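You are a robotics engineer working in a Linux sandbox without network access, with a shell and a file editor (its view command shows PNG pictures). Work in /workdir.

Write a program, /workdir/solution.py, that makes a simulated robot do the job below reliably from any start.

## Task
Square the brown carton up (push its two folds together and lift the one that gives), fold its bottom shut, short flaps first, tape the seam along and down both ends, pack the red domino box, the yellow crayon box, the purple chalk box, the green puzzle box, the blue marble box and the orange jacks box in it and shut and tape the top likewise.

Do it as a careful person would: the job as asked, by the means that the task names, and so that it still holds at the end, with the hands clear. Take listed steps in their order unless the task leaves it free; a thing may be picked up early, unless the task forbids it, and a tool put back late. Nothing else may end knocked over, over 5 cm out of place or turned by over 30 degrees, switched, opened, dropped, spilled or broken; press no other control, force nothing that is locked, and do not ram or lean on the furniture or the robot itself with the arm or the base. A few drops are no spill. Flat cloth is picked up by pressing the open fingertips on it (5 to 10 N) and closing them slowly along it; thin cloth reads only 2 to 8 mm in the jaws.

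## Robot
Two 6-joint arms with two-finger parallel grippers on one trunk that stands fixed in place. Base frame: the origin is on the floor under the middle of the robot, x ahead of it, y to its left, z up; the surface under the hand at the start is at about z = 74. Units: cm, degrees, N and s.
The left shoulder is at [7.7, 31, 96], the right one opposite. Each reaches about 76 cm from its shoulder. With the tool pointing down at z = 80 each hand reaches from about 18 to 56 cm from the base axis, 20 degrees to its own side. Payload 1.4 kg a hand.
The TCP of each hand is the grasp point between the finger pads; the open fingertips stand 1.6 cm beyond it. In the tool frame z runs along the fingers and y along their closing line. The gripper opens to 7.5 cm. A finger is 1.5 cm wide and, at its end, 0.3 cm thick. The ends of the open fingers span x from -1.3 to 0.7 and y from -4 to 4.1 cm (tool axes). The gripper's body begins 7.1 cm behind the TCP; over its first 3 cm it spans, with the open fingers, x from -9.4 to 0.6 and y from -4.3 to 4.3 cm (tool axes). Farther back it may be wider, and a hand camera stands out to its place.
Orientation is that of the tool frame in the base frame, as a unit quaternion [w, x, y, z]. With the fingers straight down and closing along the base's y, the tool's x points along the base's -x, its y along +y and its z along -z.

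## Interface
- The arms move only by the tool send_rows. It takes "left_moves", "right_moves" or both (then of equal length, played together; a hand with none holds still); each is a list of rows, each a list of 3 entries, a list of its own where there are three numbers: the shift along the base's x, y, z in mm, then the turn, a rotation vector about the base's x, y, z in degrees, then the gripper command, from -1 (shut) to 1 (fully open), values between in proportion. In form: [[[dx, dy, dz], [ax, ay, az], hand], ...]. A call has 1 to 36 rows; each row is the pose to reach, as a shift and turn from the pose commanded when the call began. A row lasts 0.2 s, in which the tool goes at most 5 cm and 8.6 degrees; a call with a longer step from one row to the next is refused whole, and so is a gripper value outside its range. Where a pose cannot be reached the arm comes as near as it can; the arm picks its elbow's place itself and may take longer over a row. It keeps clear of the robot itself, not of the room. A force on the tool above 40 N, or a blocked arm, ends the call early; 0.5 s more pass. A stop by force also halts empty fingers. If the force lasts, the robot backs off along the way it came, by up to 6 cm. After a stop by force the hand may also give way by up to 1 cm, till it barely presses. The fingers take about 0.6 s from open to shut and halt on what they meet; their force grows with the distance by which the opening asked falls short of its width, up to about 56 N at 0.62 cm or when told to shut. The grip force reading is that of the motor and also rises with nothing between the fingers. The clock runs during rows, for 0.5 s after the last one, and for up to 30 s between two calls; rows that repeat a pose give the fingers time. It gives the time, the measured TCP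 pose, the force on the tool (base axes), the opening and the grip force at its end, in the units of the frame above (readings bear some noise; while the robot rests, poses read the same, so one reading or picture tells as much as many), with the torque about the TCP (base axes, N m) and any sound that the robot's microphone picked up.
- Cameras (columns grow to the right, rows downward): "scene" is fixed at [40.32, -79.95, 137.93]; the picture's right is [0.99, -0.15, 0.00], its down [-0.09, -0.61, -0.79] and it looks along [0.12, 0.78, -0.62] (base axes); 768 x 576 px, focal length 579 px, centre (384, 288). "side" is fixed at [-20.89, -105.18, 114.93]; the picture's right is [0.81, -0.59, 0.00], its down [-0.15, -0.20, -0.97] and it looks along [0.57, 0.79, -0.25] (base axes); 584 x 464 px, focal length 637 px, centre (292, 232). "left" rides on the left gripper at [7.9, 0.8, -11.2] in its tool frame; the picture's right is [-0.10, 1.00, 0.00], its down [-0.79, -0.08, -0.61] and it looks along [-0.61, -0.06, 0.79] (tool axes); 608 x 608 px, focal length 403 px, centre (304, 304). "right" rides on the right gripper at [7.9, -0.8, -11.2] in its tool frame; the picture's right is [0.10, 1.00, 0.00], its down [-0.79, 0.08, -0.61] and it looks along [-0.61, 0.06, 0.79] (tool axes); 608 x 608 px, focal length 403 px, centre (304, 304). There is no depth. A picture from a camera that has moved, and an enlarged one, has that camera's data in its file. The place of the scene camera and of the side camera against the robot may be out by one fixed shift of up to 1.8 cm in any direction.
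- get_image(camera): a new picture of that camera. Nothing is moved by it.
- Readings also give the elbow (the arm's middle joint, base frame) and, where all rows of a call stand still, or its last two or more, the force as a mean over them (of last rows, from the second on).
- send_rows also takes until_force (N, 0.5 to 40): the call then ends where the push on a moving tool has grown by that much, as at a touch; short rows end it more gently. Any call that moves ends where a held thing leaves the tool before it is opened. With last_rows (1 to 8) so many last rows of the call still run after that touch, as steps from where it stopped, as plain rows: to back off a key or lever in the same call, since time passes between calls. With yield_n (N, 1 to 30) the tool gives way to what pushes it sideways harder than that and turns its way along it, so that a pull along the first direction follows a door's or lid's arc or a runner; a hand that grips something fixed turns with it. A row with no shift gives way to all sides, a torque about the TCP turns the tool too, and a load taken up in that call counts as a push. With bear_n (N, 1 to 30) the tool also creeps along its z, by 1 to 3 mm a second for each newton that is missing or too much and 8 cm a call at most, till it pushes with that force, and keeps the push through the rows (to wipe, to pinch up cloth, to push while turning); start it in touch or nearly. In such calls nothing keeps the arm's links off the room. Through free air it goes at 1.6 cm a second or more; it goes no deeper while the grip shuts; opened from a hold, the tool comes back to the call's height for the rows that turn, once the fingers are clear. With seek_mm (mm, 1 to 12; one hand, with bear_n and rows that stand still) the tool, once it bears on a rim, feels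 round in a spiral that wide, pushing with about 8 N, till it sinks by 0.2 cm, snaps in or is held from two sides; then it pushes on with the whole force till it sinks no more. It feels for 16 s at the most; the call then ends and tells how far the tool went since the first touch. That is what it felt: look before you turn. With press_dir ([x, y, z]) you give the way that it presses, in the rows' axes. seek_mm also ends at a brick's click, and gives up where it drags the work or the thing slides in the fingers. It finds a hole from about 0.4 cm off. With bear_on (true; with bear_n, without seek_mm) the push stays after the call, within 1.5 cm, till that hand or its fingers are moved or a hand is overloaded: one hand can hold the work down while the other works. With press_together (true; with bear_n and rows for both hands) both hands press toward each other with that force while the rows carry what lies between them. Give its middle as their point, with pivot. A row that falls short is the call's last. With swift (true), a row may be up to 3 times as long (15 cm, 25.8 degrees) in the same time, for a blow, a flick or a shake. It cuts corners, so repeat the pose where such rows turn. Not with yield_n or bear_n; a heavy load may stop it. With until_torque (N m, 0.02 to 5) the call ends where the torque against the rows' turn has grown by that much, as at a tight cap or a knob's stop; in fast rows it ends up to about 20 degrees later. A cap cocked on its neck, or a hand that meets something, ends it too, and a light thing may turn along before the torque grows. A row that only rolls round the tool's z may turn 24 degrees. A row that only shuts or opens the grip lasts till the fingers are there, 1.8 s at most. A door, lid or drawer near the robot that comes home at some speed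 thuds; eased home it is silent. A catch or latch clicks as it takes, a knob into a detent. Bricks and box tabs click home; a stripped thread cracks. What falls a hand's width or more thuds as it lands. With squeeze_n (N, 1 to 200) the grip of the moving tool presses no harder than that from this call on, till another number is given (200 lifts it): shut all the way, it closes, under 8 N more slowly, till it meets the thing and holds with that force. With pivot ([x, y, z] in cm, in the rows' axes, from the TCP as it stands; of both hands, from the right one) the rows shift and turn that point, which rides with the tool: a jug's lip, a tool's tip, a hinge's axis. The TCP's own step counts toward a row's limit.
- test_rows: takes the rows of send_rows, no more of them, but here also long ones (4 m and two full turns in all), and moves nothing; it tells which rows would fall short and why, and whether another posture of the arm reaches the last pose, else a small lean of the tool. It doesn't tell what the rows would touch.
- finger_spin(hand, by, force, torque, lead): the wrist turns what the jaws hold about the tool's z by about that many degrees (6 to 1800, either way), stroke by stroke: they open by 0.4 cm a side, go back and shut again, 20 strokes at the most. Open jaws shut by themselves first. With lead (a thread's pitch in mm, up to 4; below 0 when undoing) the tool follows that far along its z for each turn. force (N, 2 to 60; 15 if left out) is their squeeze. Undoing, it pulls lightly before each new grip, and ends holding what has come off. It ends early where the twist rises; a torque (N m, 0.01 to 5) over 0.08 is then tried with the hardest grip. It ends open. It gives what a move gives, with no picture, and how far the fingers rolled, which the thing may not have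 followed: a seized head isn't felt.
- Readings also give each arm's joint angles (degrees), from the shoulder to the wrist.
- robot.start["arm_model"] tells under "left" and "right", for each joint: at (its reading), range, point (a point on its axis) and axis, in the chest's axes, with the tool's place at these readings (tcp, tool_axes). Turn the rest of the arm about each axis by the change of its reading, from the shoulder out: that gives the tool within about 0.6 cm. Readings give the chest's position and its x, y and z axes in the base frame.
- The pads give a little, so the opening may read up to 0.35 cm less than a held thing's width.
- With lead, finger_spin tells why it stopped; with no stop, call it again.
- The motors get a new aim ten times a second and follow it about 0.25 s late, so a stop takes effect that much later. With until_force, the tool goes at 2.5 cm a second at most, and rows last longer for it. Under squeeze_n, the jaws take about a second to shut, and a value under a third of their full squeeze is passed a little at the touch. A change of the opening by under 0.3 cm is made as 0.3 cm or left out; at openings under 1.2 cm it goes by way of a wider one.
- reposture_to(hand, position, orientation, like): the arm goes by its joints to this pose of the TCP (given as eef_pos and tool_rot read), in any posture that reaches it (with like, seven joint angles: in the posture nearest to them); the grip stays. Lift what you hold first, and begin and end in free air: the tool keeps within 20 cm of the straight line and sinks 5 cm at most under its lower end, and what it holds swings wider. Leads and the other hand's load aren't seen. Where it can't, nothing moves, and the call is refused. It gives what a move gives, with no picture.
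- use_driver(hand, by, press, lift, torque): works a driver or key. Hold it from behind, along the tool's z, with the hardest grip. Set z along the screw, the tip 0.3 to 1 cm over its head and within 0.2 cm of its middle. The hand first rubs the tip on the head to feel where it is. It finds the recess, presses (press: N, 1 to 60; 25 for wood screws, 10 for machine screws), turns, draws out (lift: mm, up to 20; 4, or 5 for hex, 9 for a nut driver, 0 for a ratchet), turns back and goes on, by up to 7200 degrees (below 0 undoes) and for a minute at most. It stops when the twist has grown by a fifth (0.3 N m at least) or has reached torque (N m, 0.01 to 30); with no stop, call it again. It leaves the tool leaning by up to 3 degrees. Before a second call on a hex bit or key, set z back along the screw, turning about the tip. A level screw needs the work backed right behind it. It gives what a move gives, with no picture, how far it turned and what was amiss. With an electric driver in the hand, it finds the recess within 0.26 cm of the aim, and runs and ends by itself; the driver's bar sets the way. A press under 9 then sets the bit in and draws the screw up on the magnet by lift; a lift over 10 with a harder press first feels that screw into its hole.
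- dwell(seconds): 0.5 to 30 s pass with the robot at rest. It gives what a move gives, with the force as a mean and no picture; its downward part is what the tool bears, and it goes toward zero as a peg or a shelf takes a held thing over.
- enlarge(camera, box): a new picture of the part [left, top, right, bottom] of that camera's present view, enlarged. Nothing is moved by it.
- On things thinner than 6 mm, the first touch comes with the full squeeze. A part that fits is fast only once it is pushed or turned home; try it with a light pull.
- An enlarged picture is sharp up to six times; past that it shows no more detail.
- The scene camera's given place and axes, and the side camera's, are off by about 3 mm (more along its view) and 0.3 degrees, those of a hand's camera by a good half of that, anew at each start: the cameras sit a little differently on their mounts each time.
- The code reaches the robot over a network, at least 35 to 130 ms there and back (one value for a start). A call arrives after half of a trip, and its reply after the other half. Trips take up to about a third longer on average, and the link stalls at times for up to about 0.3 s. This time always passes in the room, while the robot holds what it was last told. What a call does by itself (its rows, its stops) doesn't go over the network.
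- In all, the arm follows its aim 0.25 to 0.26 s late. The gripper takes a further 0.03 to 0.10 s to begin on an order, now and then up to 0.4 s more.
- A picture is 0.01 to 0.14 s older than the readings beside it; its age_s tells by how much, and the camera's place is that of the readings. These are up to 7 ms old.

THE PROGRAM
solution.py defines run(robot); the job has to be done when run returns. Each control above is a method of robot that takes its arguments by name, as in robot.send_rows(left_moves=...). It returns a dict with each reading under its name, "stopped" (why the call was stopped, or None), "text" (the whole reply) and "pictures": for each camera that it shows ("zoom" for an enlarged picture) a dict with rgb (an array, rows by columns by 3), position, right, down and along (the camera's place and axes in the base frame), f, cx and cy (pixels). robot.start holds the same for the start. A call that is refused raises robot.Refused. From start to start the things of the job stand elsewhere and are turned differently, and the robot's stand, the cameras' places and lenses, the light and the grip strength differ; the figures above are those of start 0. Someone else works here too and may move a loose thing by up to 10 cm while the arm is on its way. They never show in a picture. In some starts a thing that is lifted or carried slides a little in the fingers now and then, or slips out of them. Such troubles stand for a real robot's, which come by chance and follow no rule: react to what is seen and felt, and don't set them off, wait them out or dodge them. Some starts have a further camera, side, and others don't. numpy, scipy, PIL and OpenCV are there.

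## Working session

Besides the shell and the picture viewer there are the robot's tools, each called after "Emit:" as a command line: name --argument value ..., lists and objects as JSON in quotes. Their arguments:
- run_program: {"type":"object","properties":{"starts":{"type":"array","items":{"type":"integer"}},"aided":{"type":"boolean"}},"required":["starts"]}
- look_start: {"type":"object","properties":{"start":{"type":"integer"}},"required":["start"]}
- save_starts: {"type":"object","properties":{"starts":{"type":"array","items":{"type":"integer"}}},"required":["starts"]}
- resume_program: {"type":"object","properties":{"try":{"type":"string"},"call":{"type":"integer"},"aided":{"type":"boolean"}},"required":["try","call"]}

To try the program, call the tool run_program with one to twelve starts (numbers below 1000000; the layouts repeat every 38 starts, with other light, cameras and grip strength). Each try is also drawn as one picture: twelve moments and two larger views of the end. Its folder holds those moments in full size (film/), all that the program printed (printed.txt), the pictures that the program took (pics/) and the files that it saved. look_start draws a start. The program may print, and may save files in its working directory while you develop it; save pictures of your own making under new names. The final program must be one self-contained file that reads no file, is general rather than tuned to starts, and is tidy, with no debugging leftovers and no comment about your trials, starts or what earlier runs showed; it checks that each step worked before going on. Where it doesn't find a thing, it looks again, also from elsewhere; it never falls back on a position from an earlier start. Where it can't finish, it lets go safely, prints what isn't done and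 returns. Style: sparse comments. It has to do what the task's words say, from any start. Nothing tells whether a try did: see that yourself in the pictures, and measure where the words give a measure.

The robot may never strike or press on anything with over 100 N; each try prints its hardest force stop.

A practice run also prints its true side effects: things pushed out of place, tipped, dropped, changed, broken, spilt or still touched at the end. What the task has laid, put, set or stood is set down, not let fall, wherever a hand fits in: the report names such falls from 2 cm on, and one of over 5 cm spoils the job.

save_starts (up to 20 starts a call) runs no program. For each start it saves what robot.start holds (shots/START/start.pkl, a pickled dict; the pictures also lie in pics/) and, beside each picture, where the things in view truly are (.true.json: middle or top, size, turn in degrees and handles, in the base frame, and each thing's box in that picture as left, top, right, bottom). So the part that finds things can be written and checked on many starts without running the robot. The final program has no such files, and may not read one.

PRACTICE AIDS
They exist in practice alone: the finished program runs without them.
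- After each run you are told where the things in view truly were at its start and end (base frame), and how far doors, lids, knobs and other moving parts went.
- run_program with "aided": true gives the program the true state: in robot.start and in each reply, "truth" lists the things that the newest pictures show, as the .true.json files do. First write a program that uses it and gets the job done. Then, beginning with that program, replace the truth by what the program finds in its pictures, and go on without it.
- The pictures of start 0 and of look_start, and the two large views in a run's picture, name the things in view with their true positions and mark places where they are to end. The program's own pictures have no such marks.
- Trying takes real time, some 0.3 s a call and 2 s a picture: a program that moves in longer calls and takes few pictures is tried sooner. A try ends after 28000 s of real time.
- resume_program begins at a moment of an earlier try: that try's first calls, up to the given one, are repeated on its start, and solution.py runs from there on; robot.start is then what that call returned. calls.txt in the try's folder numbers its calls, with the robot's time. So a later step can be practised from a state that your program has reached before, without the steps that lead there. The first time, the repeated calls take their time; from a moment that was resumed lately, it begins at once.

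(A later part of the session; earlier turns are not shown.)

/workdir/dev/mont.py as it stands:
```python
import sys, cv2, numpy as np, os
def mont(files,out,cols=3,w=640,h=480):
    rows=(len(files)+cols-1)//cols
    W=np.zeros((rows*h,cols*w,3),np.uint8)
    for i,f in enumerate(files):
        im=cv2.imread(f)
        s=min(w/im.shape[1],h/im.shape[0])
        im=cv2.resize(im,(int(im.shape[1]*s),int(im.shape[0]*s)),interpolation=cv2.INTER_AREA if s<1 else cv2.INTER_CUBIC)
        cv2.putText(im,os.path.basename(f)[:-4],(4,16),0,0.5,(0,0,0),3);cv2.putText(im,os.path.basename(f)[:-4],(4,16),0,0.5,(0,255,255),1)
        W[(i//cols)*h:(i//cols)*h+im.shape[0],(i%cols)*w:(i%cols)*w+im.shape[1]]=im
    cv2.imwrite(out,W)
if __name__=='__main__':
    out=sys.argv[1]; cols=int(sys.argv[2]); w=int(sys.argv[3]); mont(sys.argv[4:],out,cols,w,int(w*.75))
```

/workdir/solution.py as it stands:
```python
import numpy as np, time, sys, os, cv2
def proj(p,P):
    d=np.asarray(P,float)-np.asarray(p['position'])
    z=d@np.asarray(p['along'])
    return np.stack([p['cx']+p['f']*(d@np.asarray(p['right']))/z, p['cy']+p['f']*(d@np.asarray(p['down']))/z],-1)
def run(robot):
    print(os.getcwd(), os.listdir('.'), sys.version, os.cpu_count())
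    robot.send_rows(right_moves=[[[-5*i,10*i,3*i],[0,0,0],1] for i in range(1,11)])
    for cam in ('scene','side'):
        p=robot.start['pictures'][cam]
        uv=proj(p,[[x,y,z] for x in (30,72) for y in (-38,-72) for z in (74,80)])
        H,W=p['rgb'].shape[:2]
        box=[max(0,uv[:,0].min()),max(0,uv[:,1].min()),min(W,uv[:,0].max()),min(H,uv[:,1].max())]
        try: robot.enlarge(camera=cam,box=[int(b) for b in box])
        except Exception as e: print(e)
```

Emit:
run_program --starts '[5,10,12,15,27,6]'

```text
start 5: the program ran to its end; ended at 3 s after 3 calls; force stops 0; side effects: none; picture: runs/005_start5/film.png
truly, at the start (base frame, cm): brown carton middle [41.2, -17.2, 74.2], turned -67.0 degrees; red domino box middle [31.1, 5.1, 75.7], turned -51.0 degrees; brown carton inside top [37.6, -18.8, 81.8], turned -67.0 degrees; yellow crayon box middle [43.5, 5.3, 75.1], turned -160.0 degrees; purple chalk box middle [55.7, 5.8, 75.3], turned 83.0 degrees; green puzzle box middle [45.8, 17.6, 75.8], turned 27.0 degrees; blue marble box middle [38.2, 28.6, 75.8], turned 54.0 degrees; orange jacks box middle [65.9, 18.5, 75.5], turned 80.0 degrees; brown carton left bottom flap middle [32.5, -17.1, 74.8], turned to 0.0 degrees (shut 90.0, open 0.0); brown carton left wall middle [39.9, -14.0, 74.8], turned to 2.0 degrees (shut 90.0, open 0.0); brown carton front bottom flap middle [33.5, -20.5, 74.2], turned to 0.0 degrees (shut 90.0, open 0.0); brown carton left top flap middle [47.2, -10.9, 74.8], turned to 0.0 degrees (shut 90.0, open 0.0); brown carton front top flap middle [49.0, -14.0, 74.2], turned to 0.0 degrees (shut 90.0, open 0.0); brown carton back bottom flap middle [39.3, -34.3, 75.1], turned to 0.0 degrees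 (shut 90.0, open 0.0); brown carton back wall middle [47.0, -31.1, 75.1], turned to 178.0 degrees (shut 90.0, open 0.0); brown carton right bottom flap middle [41.0, -37.4, 74.4], turned to -0.0 degrees (shut 90.0, open 0.0)
truly, at the end (base frame, cm): brown carton middle [41.2, -17.2, 74.2], turned -67.0 degrees; red domino box middle [31.1, 5.1, 75.7], turned -51.0 degrees; brown carton inside top [37.6, -18.8, 81.8], turned -67.0 degrees; yellow crayon box middle [43.5, 5.3, 75.1], turned -160.0 degrees; purple chalk box middle [55.7, 5.8, 75.3], turned 83.0 degrees; green puzzle box middle [45.8, 17.6, 75.8], turned 27.0 degrees; blue marble box middle [38.2, 28.6, 75.8], turned 54.0 degrees; orange jacks box middle [65.9, 18.5, 75.5], turned 80.0 degrees; brown carton left bottom flap middle [32.5, -17.1, 74.8], turned to 0.0 degrees (shut 90.0, open 0.0); brown carton left wall middle [39.9, -14.0, 74.8], turned to 2.0 degrees (shut 90.0, open 0.0); brown carton front bottom flap middle [33.5, -20.5, 74.2], turned to 0.0 degrees (shut 90.0, open 0.0); brown carton left top flap middle [47.2, -10.9, 74.8], turned to 0.0 degrees (shut 90.0, open 0.0); brown carton front top flap middle [49.0, -14.0, 74.2], turned to 0.0 degrees (shut 90.0, open 0.0); brown carton back bottom flap middle [39.3, -34.3, 75.1], turned to 0.0 degrees (shut 90.0, open 0.0); pink gift tray middle [45.0, 62.8, 76.5], turned -90.0 degrees; brown carton back wall middle [47.0, -31.1, 75.1], turned to 178.0 degrees (shut 90.0, open 0.0)
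truly, parts that move: brown carton left bottom flap turns from 90 (shut) to 0 (open) degrees: 0 at the start, 0 to 0 on the way, 0 at the end; brown carton left wall turns from 90 (shut) to 0 (open) degrees: 2 at the start, 2 to 2 on the way, 2 at the end; brown carton front bottom flap turns from 90 (shut) to 0 (open) degrees: 0 at the start, 0 to 0 on the way, 0 at the end; brown carton left top flap turns from 90 (shut) to 0 (open) degrees: 0 at the start, 0 to 0 on the way, 0 at the end; brown carton front top flap turns from 90 (shut) to 0 (open) degrees: 0 at the start, 0 to 0 on the way, 0 at the end; brown carton back bottom flap turns from 90 (shut) to 0 (open) degrees: 0 at the start, 0 to 0 on the way, 0 at the end; brown carton back wall turns from 90 (shut) to 0 (open) degrees: 178 at the start, 178 to 178 on the way, 178 at the end; brown carton right bottom flap turns from 90 (shut) to 0 (open) degrees: -0 at the start, -0 to -0 on the way, -0 at the end
/workdir/runs/005_start5 ['.link', 'solution.py', 'printed.txt', 'pics'] 3.13.15 (main, Aug  5 2026, 12:25:43) [GCC 15.3.0] 2

start 10: the program ran to its end; ended at 3 s after 3 calls; force stops 0; side effects: none; picture: runs/005_start10/film.png
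truly, at the start (base frame, cm): brown carton middle [44.2, -12.1, 74.2], turned -74.0 degrees; red domino box middle [39.0, 6.7, 75.7], turned 146.0 degrees; brown carton inside top [40.4, -13.2, 81.8], turned -74.0 degrees; yellow crayon box middle [51.2, 10.5, 75.1], turned -100.0 degrees; purple chalk box middle [56.8, 25.6, 75.3], turned -149.0 degrees; green puzzle box middle [43.6, 28.1, 75.8], turned 171.0 degrees; blue marble box middle [35.6, 19.6, 75.8], turned 163.0 degrees; orange jacks box middle [64.5, 8.5, 75.5], turned -84.0 degrees; brown carton left bottom flap middle [35.5, -10.9, 74.8], turned to 0.0 degrees (shut 90.0, open 0.0); brown carton front bottom flap middle [36.1, -14.4, 74.2], turned to 0.0 degrees (shut 90.0, open 0.0); brown carton left wall middle [43.2, -8.7, 74.8], turned to 2.0 degrees (shut 90.0, open 0.0); brown carton back bottom flap middle [40.3, -28.8, 75.1], turned to 0.0 degrees (shut 90.0, open 0.0); brown carton left top flap middle [50.9, -6.5, 74.8], turned to 0.0 degrees (shut 90.0, open 0.0); brown carton front top flap middle [52.2, -9.7, 74.2], turned to 0.0 degrees (shut 90.0, open 0.0); brown carton back wall middle [48.3, -26.5, 75.1], turned to 178.0 degrees (shut 90.0, open 0.0); brown carton right bottom flap middle [41.6, -32.1, 74.4], turned to -0.0 degrees (shut 90.0, open 0.0)
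truly, at the end (base frame, cm): brown carton middle [44.2, -12.1, 74.2], turned -74.0 degrees; red domino box middle [39.0, 6.7, 75.7], turned 146.0 degrees; brown carton inside top [40.4, -13.2, 81.8], turned -74.0 degrees; yellow crayon box middle [51.2, 10.5, 75.1], turned -100.0 degrees; purple chalk box middle [56.8, 25.6, 75.3], turned -149.0 degrees; green puzzle box middle [43.6, 28.1, 75.8], turned 171.0 degrees; blue marble box middle [35.6, 19.6, 75.8], turned 163.0 degrees; orange jacks box middle [64.5, 8.5, 75.5], turned -84.0 degrees; brown carton left bottom flap middle [35.5, -10.9, 74.8], turned to 0.0 degrees (shut 90.0, open 0.0); brown carton front bottom flap middle [36.1, -14.4, 74.2], turned to 0.0 degrees (shut 90.0, open 0.0); brown carton left wall middle [43.2, -8.7, 74.8], turned to 2.0 degrees (shut 90.0, open 0.0); brown carton left top flap middle [50.9, -6.5, 74.8], turned to 0.0 degrees (shut 90.0, open 0.0); brown carton front top flap middle [52.2, -9.7, 74.2], turned to 0.0 degrees (shut 90.0, open 0.0); brown carton back bottom flap middle [40.3, -28.8, 75.1], turned to 0.0 degrees (shut 90.0, open 0.0); brown carton back wall middle [48.3, -26.5, 75.1], turned to 178.0 degrees (shut 90.0, open 0.0); brown carton right bottom flap middle [41.6, -32.1, 74.4], turned to -0.0 degrees (shut 90.0, open 0.0)
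truly, parts that move: brown carton left bottom flap turns from 90 (shut) to 0 (open) degrees: 0 at the start, 0 to 0 on the way, 0 at the end; brown carton front bottom flap turns from 90 (shut) to 0 (open) degrees: 0 at the start, 0 to 0 on the way, 0 at the end; brown carton left wall turns from 90 (shut) to 0 (open) degrees: 2 at the start, 2 to 2 on the way, 2 at the end; brown carton back bottom flap turns from 90 (shut) to 0 (open) degrees: 0 at the start, 0 to 0 on the way, 0 at the end; brown carton left top flap turns from 90 (shut) to 0 (open) degrees: 0 at the start, 0 to 0 on the way, 0 at the end; brown carton front top flap turns from 90 (shut) to 0 (open) degrees: 0 at the start, 0 to 0 on the way, 0 at the end; brown carton back wall turns from 90 (shut) to 0 (open) degrees: 178 at the start, 178 to 178 on the way, 178 at the end; brown carton right bottom flap turns from 90 (shut) to 0 (open) degrees: -0 at the start, -0 to -0 on the way, -0 at the end
/workdir/runs/005_start10 ['.link', 'solution.py', 'printed.txt', 'pics'] 3.13.15 (main, Aug  5 2026, 12:25:43) [GCC 15.3.0] 2

start 12: the program ran to its end; ended at 3 s after 3 calls; force stops 0; side effects: none; picture: runs/005_start12/film.png
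truly, at the start (base frame, cm): brown carton middle [45.6, -27.3, 74.2], turned -67.0 degrees; red domino box middle [62.1, -11.6, 75.7], turned -122.0 degrees; brown carton inside top [42.0, -28.9, 81.8], turned -67.0 degrees; yellow crayon box middle [55.5, 4.0, 75.1], turned -93.0 degrees; purple chalk box middle [46.5, -4.9, 75.3], turned -59.0 degrees; green puzzle box middle [37.3, 0.5, 75.8], turned -80.0 degrees; blue marble box middle [52.2, 17.6, 75.8], turned -118.0 degrees; orange jacks box middle [69.4, 12.1, 75.5], turned 55.0 degrees; brown carton left bottom flap middle [36.9, -27.3, 74.8], turned to 0.0 degrees (shut 90.0, open 0.0); brown carton front bottom flap middle [37.9, -30.7, 74.2], turned to 0.0 degrees (shut 90.0, open 0.0); brown carton left wall middle [44.2, -24.1, 74.8], turned to 2.0 degrees (shut 90.0, open 0.0); brown carton back bottom flap middle [43.9, -44.4, 75.1], turned to 0.0 degrees (shut 90.0, open 0.0); brown carton back wall middle [51.6, -41.1, 75.1], turned to 178.0 degrees (shut 90.0, open 0.0); brown carton right bottom flap middle [45.6, -47.5, 74.4], turned to -0.0 degrees (shut 90.0, open 0.0); pink gift tray middle [55.0, 52.8, 76.5], turned -90.0 degrees; brown carton left top flap middle [51.6, -21.0, 74.8], turned to 0.0 degrees (shut 90.0, open 0.0)
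truly, at the end (base frame, cm): brown carton middle [45.6, -27.3, 74.2], turned -67.0 degrees; red domino box middle [62.1, -11.6, 75.7], turned -122.0 degrees; brown carton inside top [42.0, -28.9, 81.8], turned -67.0 degrees; yellow crayon box middle [55.5, 4.0, 75.1], turned -93.0 degrees; purple chalk box middle [46.5, -4.9, 75.3], turned -59.0 degrees; green puzzle box middle [37.3, 0.5, 75.8], turned -80.0 degrees; blue marble box middle [52.2, 17.6, 75.8], turned -118.0 degrees; orange jacks box middle [69.4, 12.1, 75.5], turned 55.0 degrees; brown carton left bottom flap middle [36.9, -27.3, 74.8], turned to 0.0 degrees (shut 90.0, open 0.0); brown carton front bottom flap middle [37.9, -30.7, 74.2], turned to 0.0 degrees (shut 90.0, open 0.0); brown carton left wall middle [44.2, -24.1, 74.8], turned to 2.0 degrees (shut 90.0, open 0.0); pink gift tray middle [55.0, 52.8, 76.5], turned -90.0 degrees; brown carton left top flap middle [51.6, -21.0, 74.8], turned to 0.0 degrees (shut 90.0, open 0.0); brown carton front top flap middle [53.3, -24.0, 74.2], turned to 0.0 degrees (shut 90.0, open 0.0); brown carton back bottom flap middle [43.9, -44.4, 75.1], turned to 0.0 degrees (shut 90.0, open 0.0); brown carton back wall middle [51.6, -41.1, 75.1], turned to 178.0 degrees (shut 90.0, open 0.0)
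truly, parts that move: brown carton left bottom flap turns from 90 (shut) to 0 (open) degrees: 0 at the start, 0 to 0 on the way, 0 at the end; brown carton front bottom flap turns from 90 (shut) to 0 (open) degrees: 0 at the start, 0 to 0 on the way, 0 at the end; brown carton left wall turns from 90 (shut) to 0 (open) degrees: 2 at the start, 2 to 2 on the way, 2 at the end; brown carton back bottom flap turns from 90 (shut) to 0 (open) degrees: 0 at the start, 0 to 0 on the way, 0 at the end; brown carton back wall turns from 90 (shut) to 0 (open) degrees: 178 at the start, 178 to 178 on the way, 178 at the end; brown carton right bottom flap turns from 90 (shut) to 0 (open) degrees: -0 at the start, -0 to -0 on the way, -0 at the end; brown carton left top flap turns from 90 (shut) to 0 (open) degrees: 0 at the start, 0 to 0 on the way, 0 at the end; brown carton front top flap turns from 90 (shut) to 0 (open) degrees: 0 at the start, 0 to 0 on the way, 0 at the end
/workdir/runs/005_start12 ['.link', 'solution.py', 'printed.txt', 'pics'] 3.13.15 (main, Aug  5 2026, 12:25:43) [GCC 15.3.0] 2

start 15: the program ran to its end; ended at 3 s after 3 calls; force stops 0; side effects: none; picture: runs/005_start15/film.png
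truly, at the start (base frame, cm): brown carton middle [42.1, -15.7, 74.2], turned -101.0 degrees; red domino box middle [31.0, 5.3, 75.7], turned -123.0 degrees; brown carton inside top [38.2, -14.9, 81.8], turned -101.0 degrees; yellow crayon box middle [62.0, 21.7, 75.1], turned -86.0 degrees; purple chalk box middle [54.5, 20.3, 75.3], turned -86.0 degrees; green puzzle box middle [51.7, 31.1, 75.8], turned 15.0 degrees; blue marble box middle [36.1, 29.5, 75.8], turned 80.0 degrees; orange jacks box middle [48.0, 2.3, 75.5], turned 115.0 degrees; brown carton left bottom flap middle [35.0, -10.7, 74.8], turned to 0.0 degrees (shut 90.0, open 0.0); brown carton front bottom flap middle [33.9, -14.0, 74.2], turned to 0.0 degrees (shut 90.0, open 0.0); brown carton left wall middle [42.8, -12.2, 74.8], turned to 2.0 degrees (shut 90.0, open 0.0); brown carton back bottom flap middle [30.9, -28.7, 75.1], turned to 0.0 degrees (shut 90.0, open 0.0); brown carton right bottom flap middle [30.6, -32.2, 74.4], turned to -0.0 degrees (shut 90.0, open 0.0); pink gift tray middle [45.0, 62.8, 76.5], turned -90.0 degrees; brown carton back wall middle [39.2, -30.4, 75.1], turned to 178.0 degrees (shut 90.0, open 0.0); brown carton left top flap middle [50.6, -13.8, 74.8], turned to 0.0 degrees (shut 90.0, open 0.0)
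truly, at the end (base frame, cm): brown carton middle [42.1, -15.7, 74.2], turned -101.0 degrees; red domino box middle [31.0, 5.3, 75.7], turned -123.0 degrees; brown carton inside top [38.2, -14.9, 81.8], turned -101.0 degrees; yellow crayon box middle [62.0, 21.7, 75.1], turned -86.0 degrees; purple chalk box middle [54.5, 20.3, 75.3], turned -86.0 degrees; green puzzle box middle [51.7, 31.1, 75.8], turned 15.0 degrees; blue marble box middle [36.1, 29.5, 75.8], turned 80.0 degrees; orange jacks box middle [48.0, 2.3, 75.5], turned 115.0 degrees; brown carton left bottom flap middle [35.0, -10.7, 74.8], turned to 0.0 degrees (shut 90.0, open 0.0); brown carton front bottom flap middle [33.9, -14.0, 74.2], turned to 0.0 degrees (shut 90.0, open 0.0); pink gift tray middle [45.0, 62.8, 76.5], turned -90.0 degrees; brown carton left wall middle [42.8, -12.2, 74.8], turned to 2.0 degrees (shut 90.0, open 0.0); brown carton back bottom flap middle [30.9, -28.7, 75.1], turned to 0.0 degrees (shut 90.0, open 0.0); brown carton left top flap middle [50.6, -13.8, 74.8], turned to 0.0 degrees (shut 90.0, open 0.0); brown carton right bottom flap middle [30.6, -32.2, 74.4], turned to -0.0 degrees (shut 90.0, open 0.0); brown carton front top flap middle [50.3, -17.3, 74.2], turned to 0.0 degrees (shut 90.0, open 0.0)
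truly, parts that move: brown carton left bottom flap turns from 90 (shut) to 0 (open) degrees: 0 at the start, 0 to 0 on the way, 0 at the end; brown carton front bottom flap turns from 90 (shut) to 0 (open) degrees: 0 at the start, 0 to 0 on the way, 0 at the end; brown carton left wall turns from 90 (shut) to 0 (open) degrees: 2 at the start, 2 to 2 on the way, 2 at the end; brown carton back bottom flap turns from 90 (shut) to 0 (open) degrees: 0 at the start, 0 to 0 on the way, 0 at the end; brown carton right bottom flap turns from 90 (shut) to 0 (open) degrees: -0 at the start, -0 to -0 on the way, -0 at the end; brown carton back wall turns from 90 (shut) to 0 (open) degrees: 178 at the start, 178 to 178 on the way, 178 at the end; brown carton left top flap turns from 90 (shut) to 0 (open) degrees: 0 at the start, 0 to 0 on the way, 0 at the end; brown carton front top flap turns from 90 (shut) to 0 (open) degrees: 0 at the start, 0 to 0 on the way, 0 at the end
/workdir/runs/005_start15 ['.link', 'solution.py', 'printed.txt', 'pics'] 3.13.15 (main, Aug  5 2026, 12:25:43) [GCC 15.3.0] 2

start 27: the program ran to its end; ended at 3 s after 3 calls; force stops 0; side effects: none; picture: runs/005_start27/film.png
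truly, at the start (base frame, cm): brown carton middle [35.1, -14.1, 74.2], turned -93.0 degrees; red domino box middle [38.8, 30.7, 75.7], turned -163.0 degrees; brown carton inside top [31.2, -13.9, 81.8], turned -93.0 degrees; yellow crayon box middle [47.8, 8.9, 75.1], turned 102.0 degrees; purple chalk box middle [50.9, 19.6, 75.3], turned -179.0 degrees; green puzzle box middle [60.2, 2.2, 75.8], turned 2.0 degrees; blue marble box middle [34.5, 14.9, 75.8], turned 140.0 degrees; orange jacks box middle [62.1, 26.3, 75.5], turned -4.0 degrees; brown carton left bottom flap middle [27.3, -10.1, 74.8], turned to 0.0 degrees (shut 90.0, open 0.0); brown carton left wall middle [35.3, -10.6, 74.8], turned to 2.0 degrees (shut 90.0, open 0.0); brown carton front bottom flap middle [26.8, -13.6, 74.2], turned to 0.0 degrees (shut 90.0, open 0.0); brown carton left top flap middle [43.3, -11.0, 74.8], turned to 0.0 degrees (shut 90.0, open 0.0); brown carton front top flap middle [43.5, -14.6, 74.2], turned to 0.0 degrees (shut 90.0, open 0.0); brown carton back bottom flap middle [25.9, -28.6, 75.1], turned to 0.0 degrees (shut 90.0, open 0.0); brown carton back wall middle [34.3, -29.1, 75.1], turned to 178.0 degrees (shut 90.0, open 0.0); brown carton back top flap middle [42.6, -29.5, 75.1], turned to 0.0 degrees (shut 90.0, open 0.0)
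truly, at the end (base frame, cm): brown carton middle [35.1, -14.1, 74.2], turned -93.0 degrees; red domino box middle [38.8, 30.7, 75.7], turned -163.0 degrees; brown carton inside top [31.2, -13.9, 81.8], turned -93.0 degrees; yellow crayon box middle [47.8, 8.9, 75.1], turned 102.0 degrees; purple chalk box middle [50.9, 19.6, 75.3], turned -179.0 degrees; green puzzle box middle [60.2, 2.2, 75.8], turned 2.0 degrees; blue marble box middle [34.5, 14.9, 75.8], turned 140.0 degrees; orange jacks box middle [62.1, 26.3, 75.5], turned -4.0 degrees; brown carton left bottom flap middle [27.3, -10.1, 74.8], turned to 0.0 degrees (shut 90.0, open 0.0); brown carton left wall middle [35.3, -10.6, 74.8], turned to 2.0 degrees (shut 90.0, open 0.0); brown carton front bottom flap middle [26.8, -13.6, 74.2], turned to 0.0 degrees (shut 90.0, open 0.0); brown carton left top flap middle [43.3, -11.0, 74.8], turned to 0.0 degrees (shut 90.0, open 0.0); brown carton front top flap middle [43.5, -14.6, 74.2], turned to 0.0 degrees (shut 90.0, open 0.0); pink gift tray middle [40.0, 67.8, 76.5], turned -90.0 degrees; brown carton back bottom flap middle [25.9, -28.6, 75.1], turned to 0.0 degrees (shut 90.0, open 0.0); brown carton back wall middle [34.3, -29.1, 75.1], turned to 178.0 degrees (shut 90.0, open 0.0)
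truly, parts that move: brown carton left bottom flap turns from 90 (shut) to 0 (open) degrees: 0 at the start, 0 to 0 on the way, 0 at the end; brown carton left wall turns from 90 (shut) to 0 (open) degrees: 2 at the start, 2 to 2 on the way, 2 at the end; brown carton front bottom flap turns from 90 (shut) to 0 (open) degrees: 0 at the start, 0 to 0 on the way, 0 at the end; brown carton left top flap turns from 90 (shut) to 0 (open) degrees: 0 at the start, 0 to 0 on the way, 0 at the end; brown carton front top flap turns from 90 (shut) to 0 (open) degrees: 0 at the start, 0 to 0 on the way, 0 at the end; brown carton back bottom flap turns from 90 (shut) to 0 (open) degrees: 0 at the start, 0 to 0 on the way, 0 at the end; brown carton back wall turns from 90 (shut) to 0 (open) degrees: 178 at the start, 178 to 178 on the way, 178 at the end; brown carton back top flap turns from 90 (shut) to 0 (open) degrees: 0 at the start, 0 to 0 on the way, 0 at the end
/workdir/runs/005_start27 ['.link', 'solution.py', 'printed.txt', 'pics'] 3.13.15 (main, Aug  5 2026, 12:25:43) [GCC 15.3.0] 2

start 6: the program ran to its end; ended at 3 s after 3 calls; force stops 0; side effects: none; picture: runs/005_start6/film.png
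truly, at the start (base frame, cm): brown carton middle [57.4, -19.8, 74.2], turned -120.0 degrees; red domino box middle [60.0, 2.7, 75.7], turned 162.0 degrees; brown carton inside top [54.0, -17.8, 81.8], turned -120.0 degrees; yellow crayon box middle [40.3, -9.6, 75.1], turned 175.0 degrees; purple chalk box middle [44.5, 21.1, 75.3], turned -167.0 degrees; green puzzle box middle [54.4, 18.7, 75.8], turned -87.0 degrees; blue marble box middle [40.0, 3.6, 75.8], turned -19.0 degrees; orange jacks box middle [70.3, 3.9, 75.5], turned 5.0 degrees; brown carton back bottom flap middle [42.6, -28.5, 75.1], turned to 0.0 degrees (shut 90.0, open 0.0); brown carton right bottom flap middle [41.1, -31.8, 74.4], turned to -0.0 degrees (shut 90.0, open 0.0); brown carton back wall middle [49.8, -32.8, 75.1], turned to 178.0 degrees (shut 90.0, open 0.0); brown carton front bottom flap middle [50.2, -15.6, 74.2], turned to 0.0 degrees (shut 90.0, open 0.0); brown carton right wall middle [48.0, -35.8, 74.4], turned to 2.0 degrees (shut 90.0, open 0.0); brown carton left bottom flap middle [52.3, -12.8, 74.8], turned to 0.0 degrees (shut 90.0, open 0.0); brown carton left wall middle [59.2, -16.8, 74.8], turned to 2.0 degrees (shut 90.0, open 0.0); brown carton back top flap middle [57.0, -37.0, 75.1], turned to 0.0 degrees (shut 90.0, open 0.0)
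truly, at the end (base frame, cm): brown carton middle [57.4, -19.8, 74.2], turned -120.0 degrees; red domino box middle [60.0, 2.7, 75.7], turned 162.0 degrees; brown carton inside top [54.0, -17.8, 81.8], turned -120.0 degrees; yellow crayon box middle [40.3, -9.6, 75.1], turned 175.0 degrees; purple chalk box middle [44.5, 21.1, 75.3], turned -167.0 degrees; green puzzle box middle [54.4, 18.7, 75.8], turned -87.0 degrees; blue marble box middle [40.0, 3.6, 75.8], turned -19.0 degrees; orange jacks box middle [70.3, 3.9, 75.5], turned 5.0 degrees; brown carton back bottom flap middle [42.6, -28.5, 75.1], turned to 0.0 degrees (shut 90.0, open 0.0); brown carton right bottom flap middle [41.1, -31.8, 74.4], turned to -0.0 degrees (shut 90.0, open 0.0); brown carton front bottom flap middle [50.2, -15.6, 74.2], turned to 0.0 degrees (shut 90.0, open 0.0); brown carton left bottom flap middle [52.3, -12.8, 74.8], turned to 0.0 degrees (shut 90.0, open 0.0); brown carton back wall middle [49.8, -32.8, 75.1], turned to 178.0 degrees (shut 90.0, open 0.0); pink gift tray middle [55.0, 57.8, 76.5], turned -90.0 degrees; brown carton right wall middle [48.0, -35.8, 74.4], turned to 2.0 degrees (shut 90.0, open 0.0); brown carton left wall middle [59.2, -16.8, 74.8], turned to 2.0 degrees (shut 90.0, open 0.0)
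truly, parts that move: brown carton back bottom flap turns from 90 (shut) to 0 (open) degrees: 0 at the start, 0 to 0 on the way, 0 at the end; brown carton right bottom flap turns from 90 (shut) to 0 (open) degrees: -0 at the start, -0 to -0 on the way, -0 at the end; brown carton back wall turns from 90 (shut) to 0 (open) degrees: 178 at the start, 178 to 178 on the way, 178 at the end; brown carton front bottom flap turns from 90 (shut) to 0 (open) degrees: 0 at the start, 0 to 0 on the way, 0 at the end; brown carton right wall turns from 90 (shut) to 0 (open) degrees: 2 at the start, 2 to 2 on the way, 2 at the end; brown carton left bottom flap turns from 90 (shut) to 0 (open) degrees: 0 at the start, 0 to 0 on the way, 0 at the end; brown carton left wall turns from 90 (shut) to 0 (open) degrees: 2 at the start, 2 to 2 on the way, 2 at the end; brown carton back top flap turns from 90 (shut) to 0 (open) degrees: 0 at the start, 0 to 0 on the way, 0 at the end
/workdir/runs/005_start6 ['.link', 'solution.py', 'printed.txt', 'pics'] 3.13.15 (main, Aug  5 2026, 12:25:43) [GCC 15.3.0] 2
```

```bash
cd /workdir; python3 dev/mont.py pics/a.png 3 700 runs/005_start{5,10,12,15,27,6}/pics/002_zoom.png; ls runs/005_start5/pics
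```

```text
000_left.json
000_left.png
000_right.json
000_right.png
000_scene.json
000_scene.png
000_side.json
000_side.png
002_zoom.json
002_zoom.png
003_zoom.json
003_zoom.png
```

View /workdir/pics/a.png

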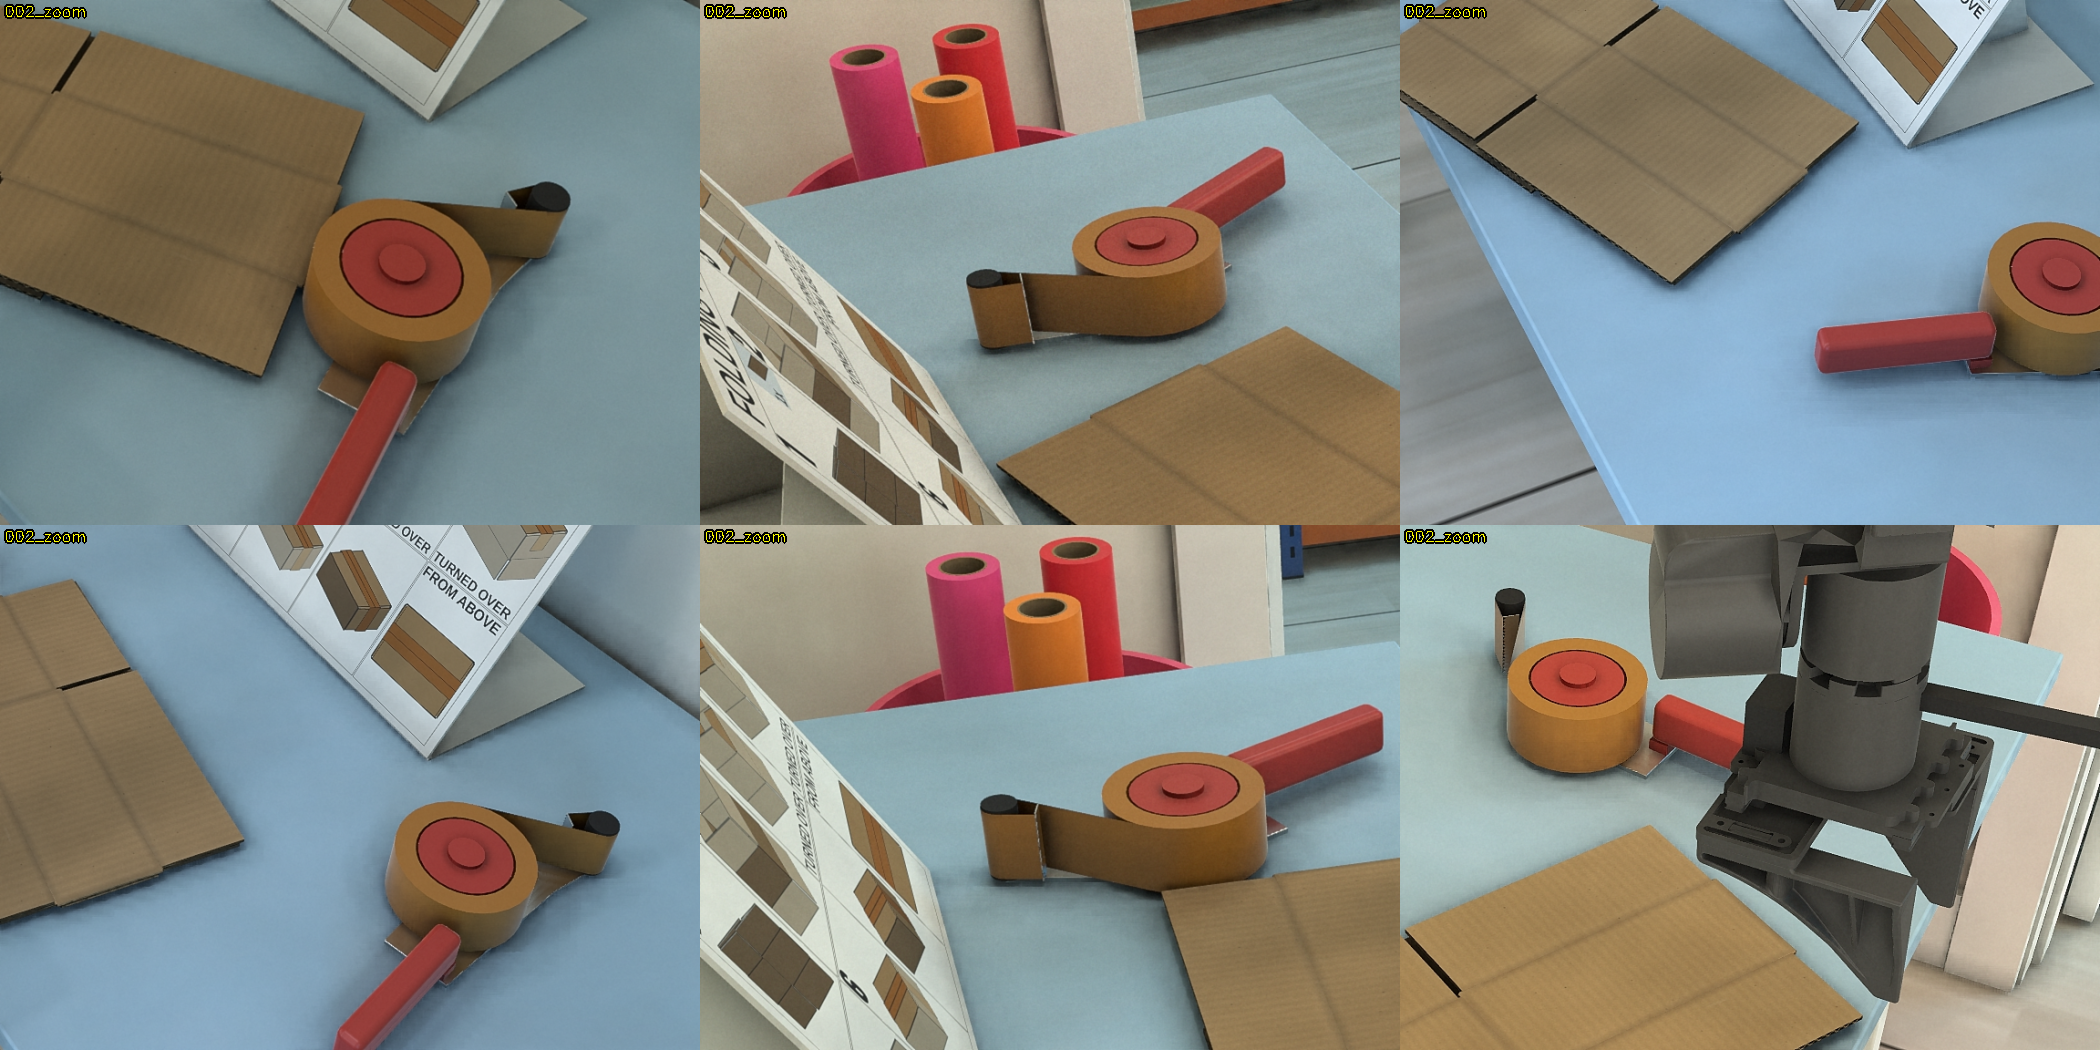

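```bash
cd /workdir; cat > dev/kin0.py <<'E'
import pickle, numpy as np
from scipy.spatial.transform import Rotation as Ro
np.set_printoptions(precision=3,suppress=True,linewidth=200)
for s in (0,1,31):
  d=pickle.load(open(f'shots/{s}/start.pkl','rb'))
  for h in ('left','right'):
    m=d['arm_model'][h]
    at=np.array(m['at']); P=np.array(m['point']); A=np.array(m['axis'])
    ref=np.array([0,0,0,90,90,90,0.])
    R=np.eye(3); t=np.zeros(3); Ps=[];As=[]
    for i in range(7):
        if i==2: continue
        Ps.append(R@P[i]+t); As.append(R@A[i])
        Ri=Ro.from_rotvec(A[i]/np.linalg.norm(A[i])*np.radians(ref[i]-at[i])).as_matrix()
        t=R@(P[i]-Ri@P[i])+t; R=R@Ri
    print(s,h); print(np.hstack([Ps,As])); print(R@np.array(m['tcp'])+t, (R@np.array(m['tool_axes']).T).T.ravel())
E
python3 dev/kin0.py | head -34
```

```text
0 left
[[ 6.    30.    -4.09   0.     0.    -1.   ]
 [ 8.005 29.999 -0.     0.     1.     0.   ]
 [ 7.999 29.995 26.404  0.     1.     0.   ]
 [32.504 29.994 32.399  0.     1.     0.   ]
 [36.451 29.997 25.002  1.    -0.    -0.   ]
 [32.505 30.    21.469 -0.    -0.     1.   ]]
[28.098 29.999  8.372] [-1.  0.  0. -0.  1.  0.  0.  0. -1.]
0 right
[[  6.    -30.     -4.09    0.      0.      1.   ]
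 [  8.001 -29.995   0.      0.      1.      0.   ]
 [  7.995 -30.     26.399   0.      1.      0.   ]
 [ 32.497 -29.998  32.405   0.      1.     -0.   ]
 [ 36.447 -29.995  25.     -1.      0.     -0.   ]
 [ 32.501 -30.007  21.475   0.     -0.     -1.   ]]
[ 28.096 -30.003   8.376] [-1.  0. -0.  0.  1. -0.  0. -0. -1.]
1 left
[[ 6.    30.    -4.09   0.     0.    -1.   ]
 [ 7.998 29.995  0.     0.     1.     0.   ]
 [ 7.995 29.998 26.398  0.     1.    -0.   ]
 [32.495 29.99  32.403  0.     1.    -0.   ]
 [36.443 29.999 25.001  1.    -0.     0.   ]
 [32.502 29.999 21.472 -0.    -0.     1.   ]]
[28.101 29.999  8.372] [-1.  0. -0.  0.  1.  0.  0.  0. -1.]
1 right
[[  6.    -30.     -4.09    0.      0.      1.   ]
 [  7.999 -29.996   0.      0.      1.      0.   ]
 [  8.001 -29.998  26.401   0.      1.     -0.   ]
 [ 32.501 -30.     32.397   0.      1.      0.   ]
 [ 36.456 -30.     24.996  -1.      0.     -0.   ]
 [ 32.498 -30.002  21.466  -0.     -0.     -1.   ]]
[ 28.107 -30.006   8.373] [-1.  0. -0.  0.  1. -0. -0. -0. -1.]
31 left
[[ 6.    30.    -4.09   0.     0.    -1.   ]
```

```bash
mkdir -p /workdir/src /workdir/exp; cd /workdir; cat > src/a_kin.py <<'E'
import numpy as np
import cv2
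from scipy import ndimage
from scipy.optimize import least_squares, minimize
from scipy.spatial.transform import Rotation

# ---------------------------------------------------------------- geometry

X, Y, Z = np.eye(3)
TABLE = 74.0
HANDS = ("left", "right")
DOWN = np.diag([-1.0, 1.0, -1.0])
Q_LOW = np.array([-148.0, -88, 2, -88, 2, -118])
Q_HIGH = np.array([173.0, 118, 175, 88, 178, 118])
UPPER, FORE, FORE_BEND, WRIST = 26.4, 25.224, 13.76, 7.4
TCP_FROM_WRIST = np.array([4.4, 0, 16.63])


def vec(*a):
    return np.array(a, float)


def unit(v):
    return np.asarray(v, float) / (np.linalg.norm(v) + 1e-12)


def sind(a):
    return np.sin(np.radians(a))


def cosd(a):
    return np.cos(np.radians(a))


def atand(y, x):
    return np.degrees(np.arctan2(y, x))


def wrap(a, period=360.0):
    return (a + period / 2) % period - period / 2


def rot(axis, deg):
    return cv2.Rodrigues(unit(axis) * np.radians(deg))[0]


def from_rotvec(deg):
    return cv2.Rodrigues(np.radians(np.asarray(deg, float)))[0]


def to_rotvec(R):
    return np.degrees(Rotation.from_matrix(R).as_rotvec())


def pose(p=(0, 0, 0), R=np.eye(3)):
    T = np.eye(4)
    T[:3, :3], T[:3, 3] = R, p
    return T


def inv(T):
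    return pose(-T[:3, :3].T @ T[:3, 3], T[:3, :3].T)


def apply(T, pts):
    return np.asarray(pts, float) @ T[:3, :3].T + T[:3, 3]


def shifted(T, d):
    return pose(T[:3, 3] + d, T[:3, :3])


def turned(T, R, about):
    return pose(about + R @ (T[:3, 3] - about), R @ T[:3, :3])


def blend(A, B, t):
    turn = to_rotvec(B[:3, :3] @ A[:3, :3].T)
    return pose(A[:3, 3] + t * (B[:3, 3] - A[:3, 3]), from_rotvec(turn * t) @ A[:3, :3])


def gap(A, B):
    return np.linalg.norm(A[:3, 3] - B[:3, 3]), np.linalg.norm(to_rotvec(B[:3, :3] @ A[:3, :3].T))


def aim(z, x):
    """Tool axes with the fingers along z and the camera's side as near to x as can be."""
    z = unit(z)
    y = unit(np.cross(z, x))
    return np.column_stack([np.cross(y, z), y, z])


def side_of(hand):
    return 1.0 if hand == "left" else -1.0


def arm_base(hand):
    return vec(6, 30 * side_of(hand), 96)


def chain(hand, q):
    """Shoulder, elbow, wrist pitch joint, wrist centre and the tool's pose."""
    s = side_of(hand)
    yaw = rot(Z, -s * q[0])
    shoulder = arm_base(hand) + 2 * yaw[:, 0]
    elbow = shoulder + UPPER * yaw @ vec(sind(q[1]), 0, cosd(q[1]))
    a = q[1] + q[2] - FORE_BEND
    pitch = elbow + FORE * yaw @ vec(sind(a), 0, cosd(a))
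    Rp = yaw @ rot(Y, q[1] + q[2] + q[3] - 180)
    wrist = pitch - WRIST * Rp[:, 2]
    R = Rp @ rot(X, s * (q[4] - 90)) @ rot(Z, s * q[5]) @ DOWN
    return shoulder, elbow, pitch, wrist, pose(wrist + R @ TCP_FROM_WRIST, R)


def fk(hand, q):
    return chain(hand, q)[4]


def ik(hand, T):
    """Joint angles, and their margin in degrees to the nearest limit (negative: out of reach)."""
    s = side_of(hand)
    w = T[:3, 3] - T[:3, :3] @ TCP_FROM_WRIST - arm_base(hand)
    yaw = atand(w[1], w[0])
    M = rot(Z, -yaw) @ T[:3, :3] @ DOWN
    roll = -np.degrees(np.arcsin(np.clip(M[1, 2], -1, 1)))
    pitch, spin = atand(M[0, 2], M[2, 2]), atand(M[1, 0], M[1, 1])
    r, h = np.hypot(w[0], w[1]) - 2 + WRIST * sind(pitch), w[2] + WRIST * cosd(pitch)
    d = np.hypot(r, h)
    bend = np.degrees(np.arccos(np.clip((d * d - UPPER ** 2 - FORE ** 2) / (2 * UPPER * FORE), -1, 1)))
    q2 = atand(r, h) - atand(FORE * sind(bend), UPPER + FORE * cosd(bend))
    q3 = bend + FORE_BEND
    q = vec(-s * yaw, q2, q3, pitch + 180 - q2 - q3, 90 + s * roll, s * spin)
    stretch = 6 * (UPPER + FORE - 0.4 - d)
    return q, min((q - Q_LOW).min(), (Q_HIGH - q).min(), stretch)

E
cat > src/b_bot.py <<'E'

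# ---------------------------------------------------------------- motion


class Failure(Exception):
    pass


class Bot:
    """Keeps track of the commanded poses, so that moves can be given in the base frame."""

    def __init__(self, robot):
        self.robot = robot
        self.last = robot.start
        self.cmd = {h: self.read(h) for h in HANDS}
        self.grip = {h: 2 * self.width(h) / 7.5 - 1 if self.width(h) < 7.4 else 1.0 for h in HANDS}

    def read(self, hand):
        w, x, y, z = self.last[hand + "_tool_rot"]
        return pose(self.last[hand + "_eef_pos"], Rotation.from_quat([x, y, z, w]).as_matrix())

    def joints(self, hand):
        return np.delete(np.array(self.last[hand + "_joint angles"], float), 2)

    def force(self, hand):
        return np.array(self.last[hand + "_contact_force"], float)

    def width(self, hand):
        return float(self.last[hand + "_gripper_width"])

    def play(self, poses, grips=None, **options):
        """Sends one row for each pose. Returns the reason if the rows were cut short."""
        count = max(len(p) for p in poses.values())
        for first in range(0, count, 36):
            moves, ends = {}, {}
            for hand, path in poses.items():
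                start, rows = self.cmd[hand], []
                for i in range(first, min(count, first + 36)):
                    T = path[min(i, len(path) - 1)]
                    g = self.grip[hand]
                    if grips and hand in grips:
                        g = grips[hand][min(i, len(grips[hand]) - 1)]
                    turn = to_rotvec(T[:3, :3] @ start[:3, :3].T)
                    rows.append([(10 * (T[:3, 3] - start[:3, 3])).tolist(), turn.tolist(), float(g)])
                moves[hand + "_moves"], ends[hand] = rows, (T, g)
            self.last = self.robot.send_rows(**moves, **options)
            short = [k for k in self.last if "out of reach" in k]
            why = self.last["stopped"] or (short[0] + ": " + str(self.last[short[0]]) if short else None)
            for hand, (T, g) in ends.items():
                self.cmd[hand], self.grip[hand] = (self.read(hand) if why else T), g
            if why:
                return why
        return None

    def move(self, step=2.5, turn=7.0, hold=0, **ways):
        """Straight lines through each hand's waypoints; the hands pass their waypoints together."""
        options = {k: ways.pop(k) for k in list(ways) if k not in HANDS}
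        ways = {h: [self.cmd[h]] + (list(w) if isinstance(w, list) else [w]) for h, w in ways.items()}
        legs = max(len(w) for w in ways.values())
        poses = {h: [] for h in ways}
        for i in range(1, legs):
            ends = {h: (w[min(i - 1, len(w) - 1)], w[min(i, len(w) - 1)]) for h, w in ways.items()}
            n = max(max(gap(*e)[0] / step, gap(*e)[1] / turn) for e in ends.values())
            n = max(1, int(np.ceil(n - 1e-6)))
            for h, e in ends.items():
                poses[h] += [blend(*e, (k + 1) / n) for k in range(n)]
        return self.play({h: p + p[-1:] * hold for h, p in poses.items()}, **options)

    def swing(self, step=3.5, turn=7.5, **goals):
        """Moves by the joints, through each hand's waypoints."""
        poses = {}
        for hand, goal in goals.items():
            qs = [ik(hand, T)[0] for T in [self.cmd[hand]] + (goal if isinstance(goal, list) else [goal])]
            poses[hand] = []
            for a, b in zip(qs, qs[1:]):
                probe = [fk(hand, a + (b - a) * t) for t in np.linspace(0, 1, 9)]
                n = 8 * max(max(gap(A, B)[0] / step, gap(A, B)[1] / turn) for A, B in zip(probe, probe[1:]))
                n = max(1, int(np.ceil(n)))
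                poses[hand] += [fk(hand, a + (b - a) * (k + 1) / n) for k in range(n)]
        return self.play(poses)

    def jaws(self, rows=4, squeeze=None, **widths):
        """Sets the openings, in cm."""
        options = {} if squeeze is None else {"squeeze_n": squeeze}
        grips = {h: [np.clip(2 * w / 7.5 - 1, -1, 1)] for h, w in widths.items()}
        return self.play({h: [self.cmd[h]] * rows for h in widths}, grips, **options)

    def picture(self, camera, box=None):
        if box is None:
            return self.robot.get_image(camera=camera)["pictures"][camera]
        return self.robot.enlarge(camera=camera, box=[int(round(b)) for b in box])["pictures"]["zoom"]


def project(pic, pts):
    d = np.asarray(pts, float) - pic["position"]
    depth = np.maximum(d @ pic["along"], 1e-3)
    return np.stack([pic["cx"] + pic["f"] * (d @ pic["right"]) / depth,
                     pic["cy"] + pic["f"] * (d @ pic["down"]) / depth], -1)

E
cat > exp/devlib.py <<'E'

# ---- development helpers
import json, pickle, time, os
np.set_printoptions(precision=2, suppress=True, linewidth=200)
_LOG = open('log.txt', 'a')
def log(*a):
    print(*a, file=_LOG, flush=True)
def truth(r):
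    return {t['name']: t for t in r.get('truth', [])}
def cstate(T):
    c = T.get('brown carton')
    s = f"{c['centre']} yaw {c['yaw']} tilt {c['tilt']}" if c else '-'
    for k, t in T.items():
        if k.startswith('brown carton') and 'now' in t:
            s += ' ' + ''.join(w[0] for w in k.split()[2:]) + '=' + str(t['now'])
    return s
def stat(b, tag='', hands=HANDS):
    for h in hands:
        A, B = b.cmd[h], b.read(h)
        log(f"[{b.last['clock']}] {tag} {h[0]} cmd{A[:3,3]} err{B[:3,3]-A[:3,3]} rot{to_rotvec(B[:3,:3]@A[:3,:3].T)} F{b.force(h)} M{np.array(b.last[h+'_wrist_torque'])} w{b.width(h)} q{b.joints(h).round(0)}")
    extra = {k: v for k, v in b.last.items() if k not in ('text','truth','pictures','clock','chest position','chest axes','arm_model') and not k.startswith(('left_','right_')) and 'joints allow' not in k and v}
    if extra: log('   ', extra)
def snap(b, tag, centre=None, r=22, cams=('scene',)):
    for cam in cams:
        if centre is None or cam in HANDS:
            rep = b.robot.get_image(camera=cam); p = rep['pictures'][cam]
        else:
            if cam not in _CAM: _CAM[cam] = b.picture(cam)
            c = _CAM[cam]; uv = project(c, centre); H, W = c['rgb'].shape[:2]
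            s = c['f'] * r / ((np.asarray(centre) - c['position']) @ c['along'])
            box = [max(0, uv[0]-s*4/3), max(0, uv[1]-s), min(W, uv[0]+s*4/3), min(H, uv[1]+s)]
            rep = b.robot.enlarge(camera=cam, box=[int(v) for v in box]); p = rep['pictures']['zoom']
        _N[0] += 1
        name = f's{_N[0]:03d}_{tag}_{cam}'
        cv2.imwrite(name + '.png', p['rgb'][..., ::-1])
        pickle.dump(dict(pic={k: v for k, v in p.items() if k != 'rgb'}, truth=rep.get('truth'), last={k: v for k, v in b.last.items() if k not in ('pictures','truth')}), open(name + '.pkl', 'wb'))
        if 'truth' in rep and cam == cams[-1]: log('  TRUE', tag, cstate(truth(rep)))
    return truth(rep)
_CAM = {}; _N = [0]
E
cat > mk.sh <<'E'
#!/bin/bash
# usage: mk.sh exp/file.py  -> solution.py = src/*.py + devlib + file
cd /workdir; cat src/*.py exp/devlib.py "$@" > solution.py; python3 -m py_compile solution.py && echo built
E
chmod +x mk.sh
cat > exp/e1.py <<'E'
def run(robot):
    b=Bot(robot)
    for h in HANDS: log(ik(h,b.read(h)), b.joints(h))
    for p,yaw,pitch in [((46,-58,96),0,0),((55,-58,92),0,0),((58,-58,88),0,0),((58,-56,86),60,0),((56,-60,87),-80,0)]:
        T=pose(p,rot(Z,yaw)@rot(Y,-pitch)@DOWN)
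        log(ik('right',T))
        if ik('right',T)[1]<0: continue
        log(b.swing(right=T)); stat(b,'',['right'])
        snap(b,'g',cams=('right',))
        snap(b,'g',centre=p+vec(0,0,3),r=18,cams=('scene','side'))
E
./mk.sh exp/e1.py
```

```text
built
```

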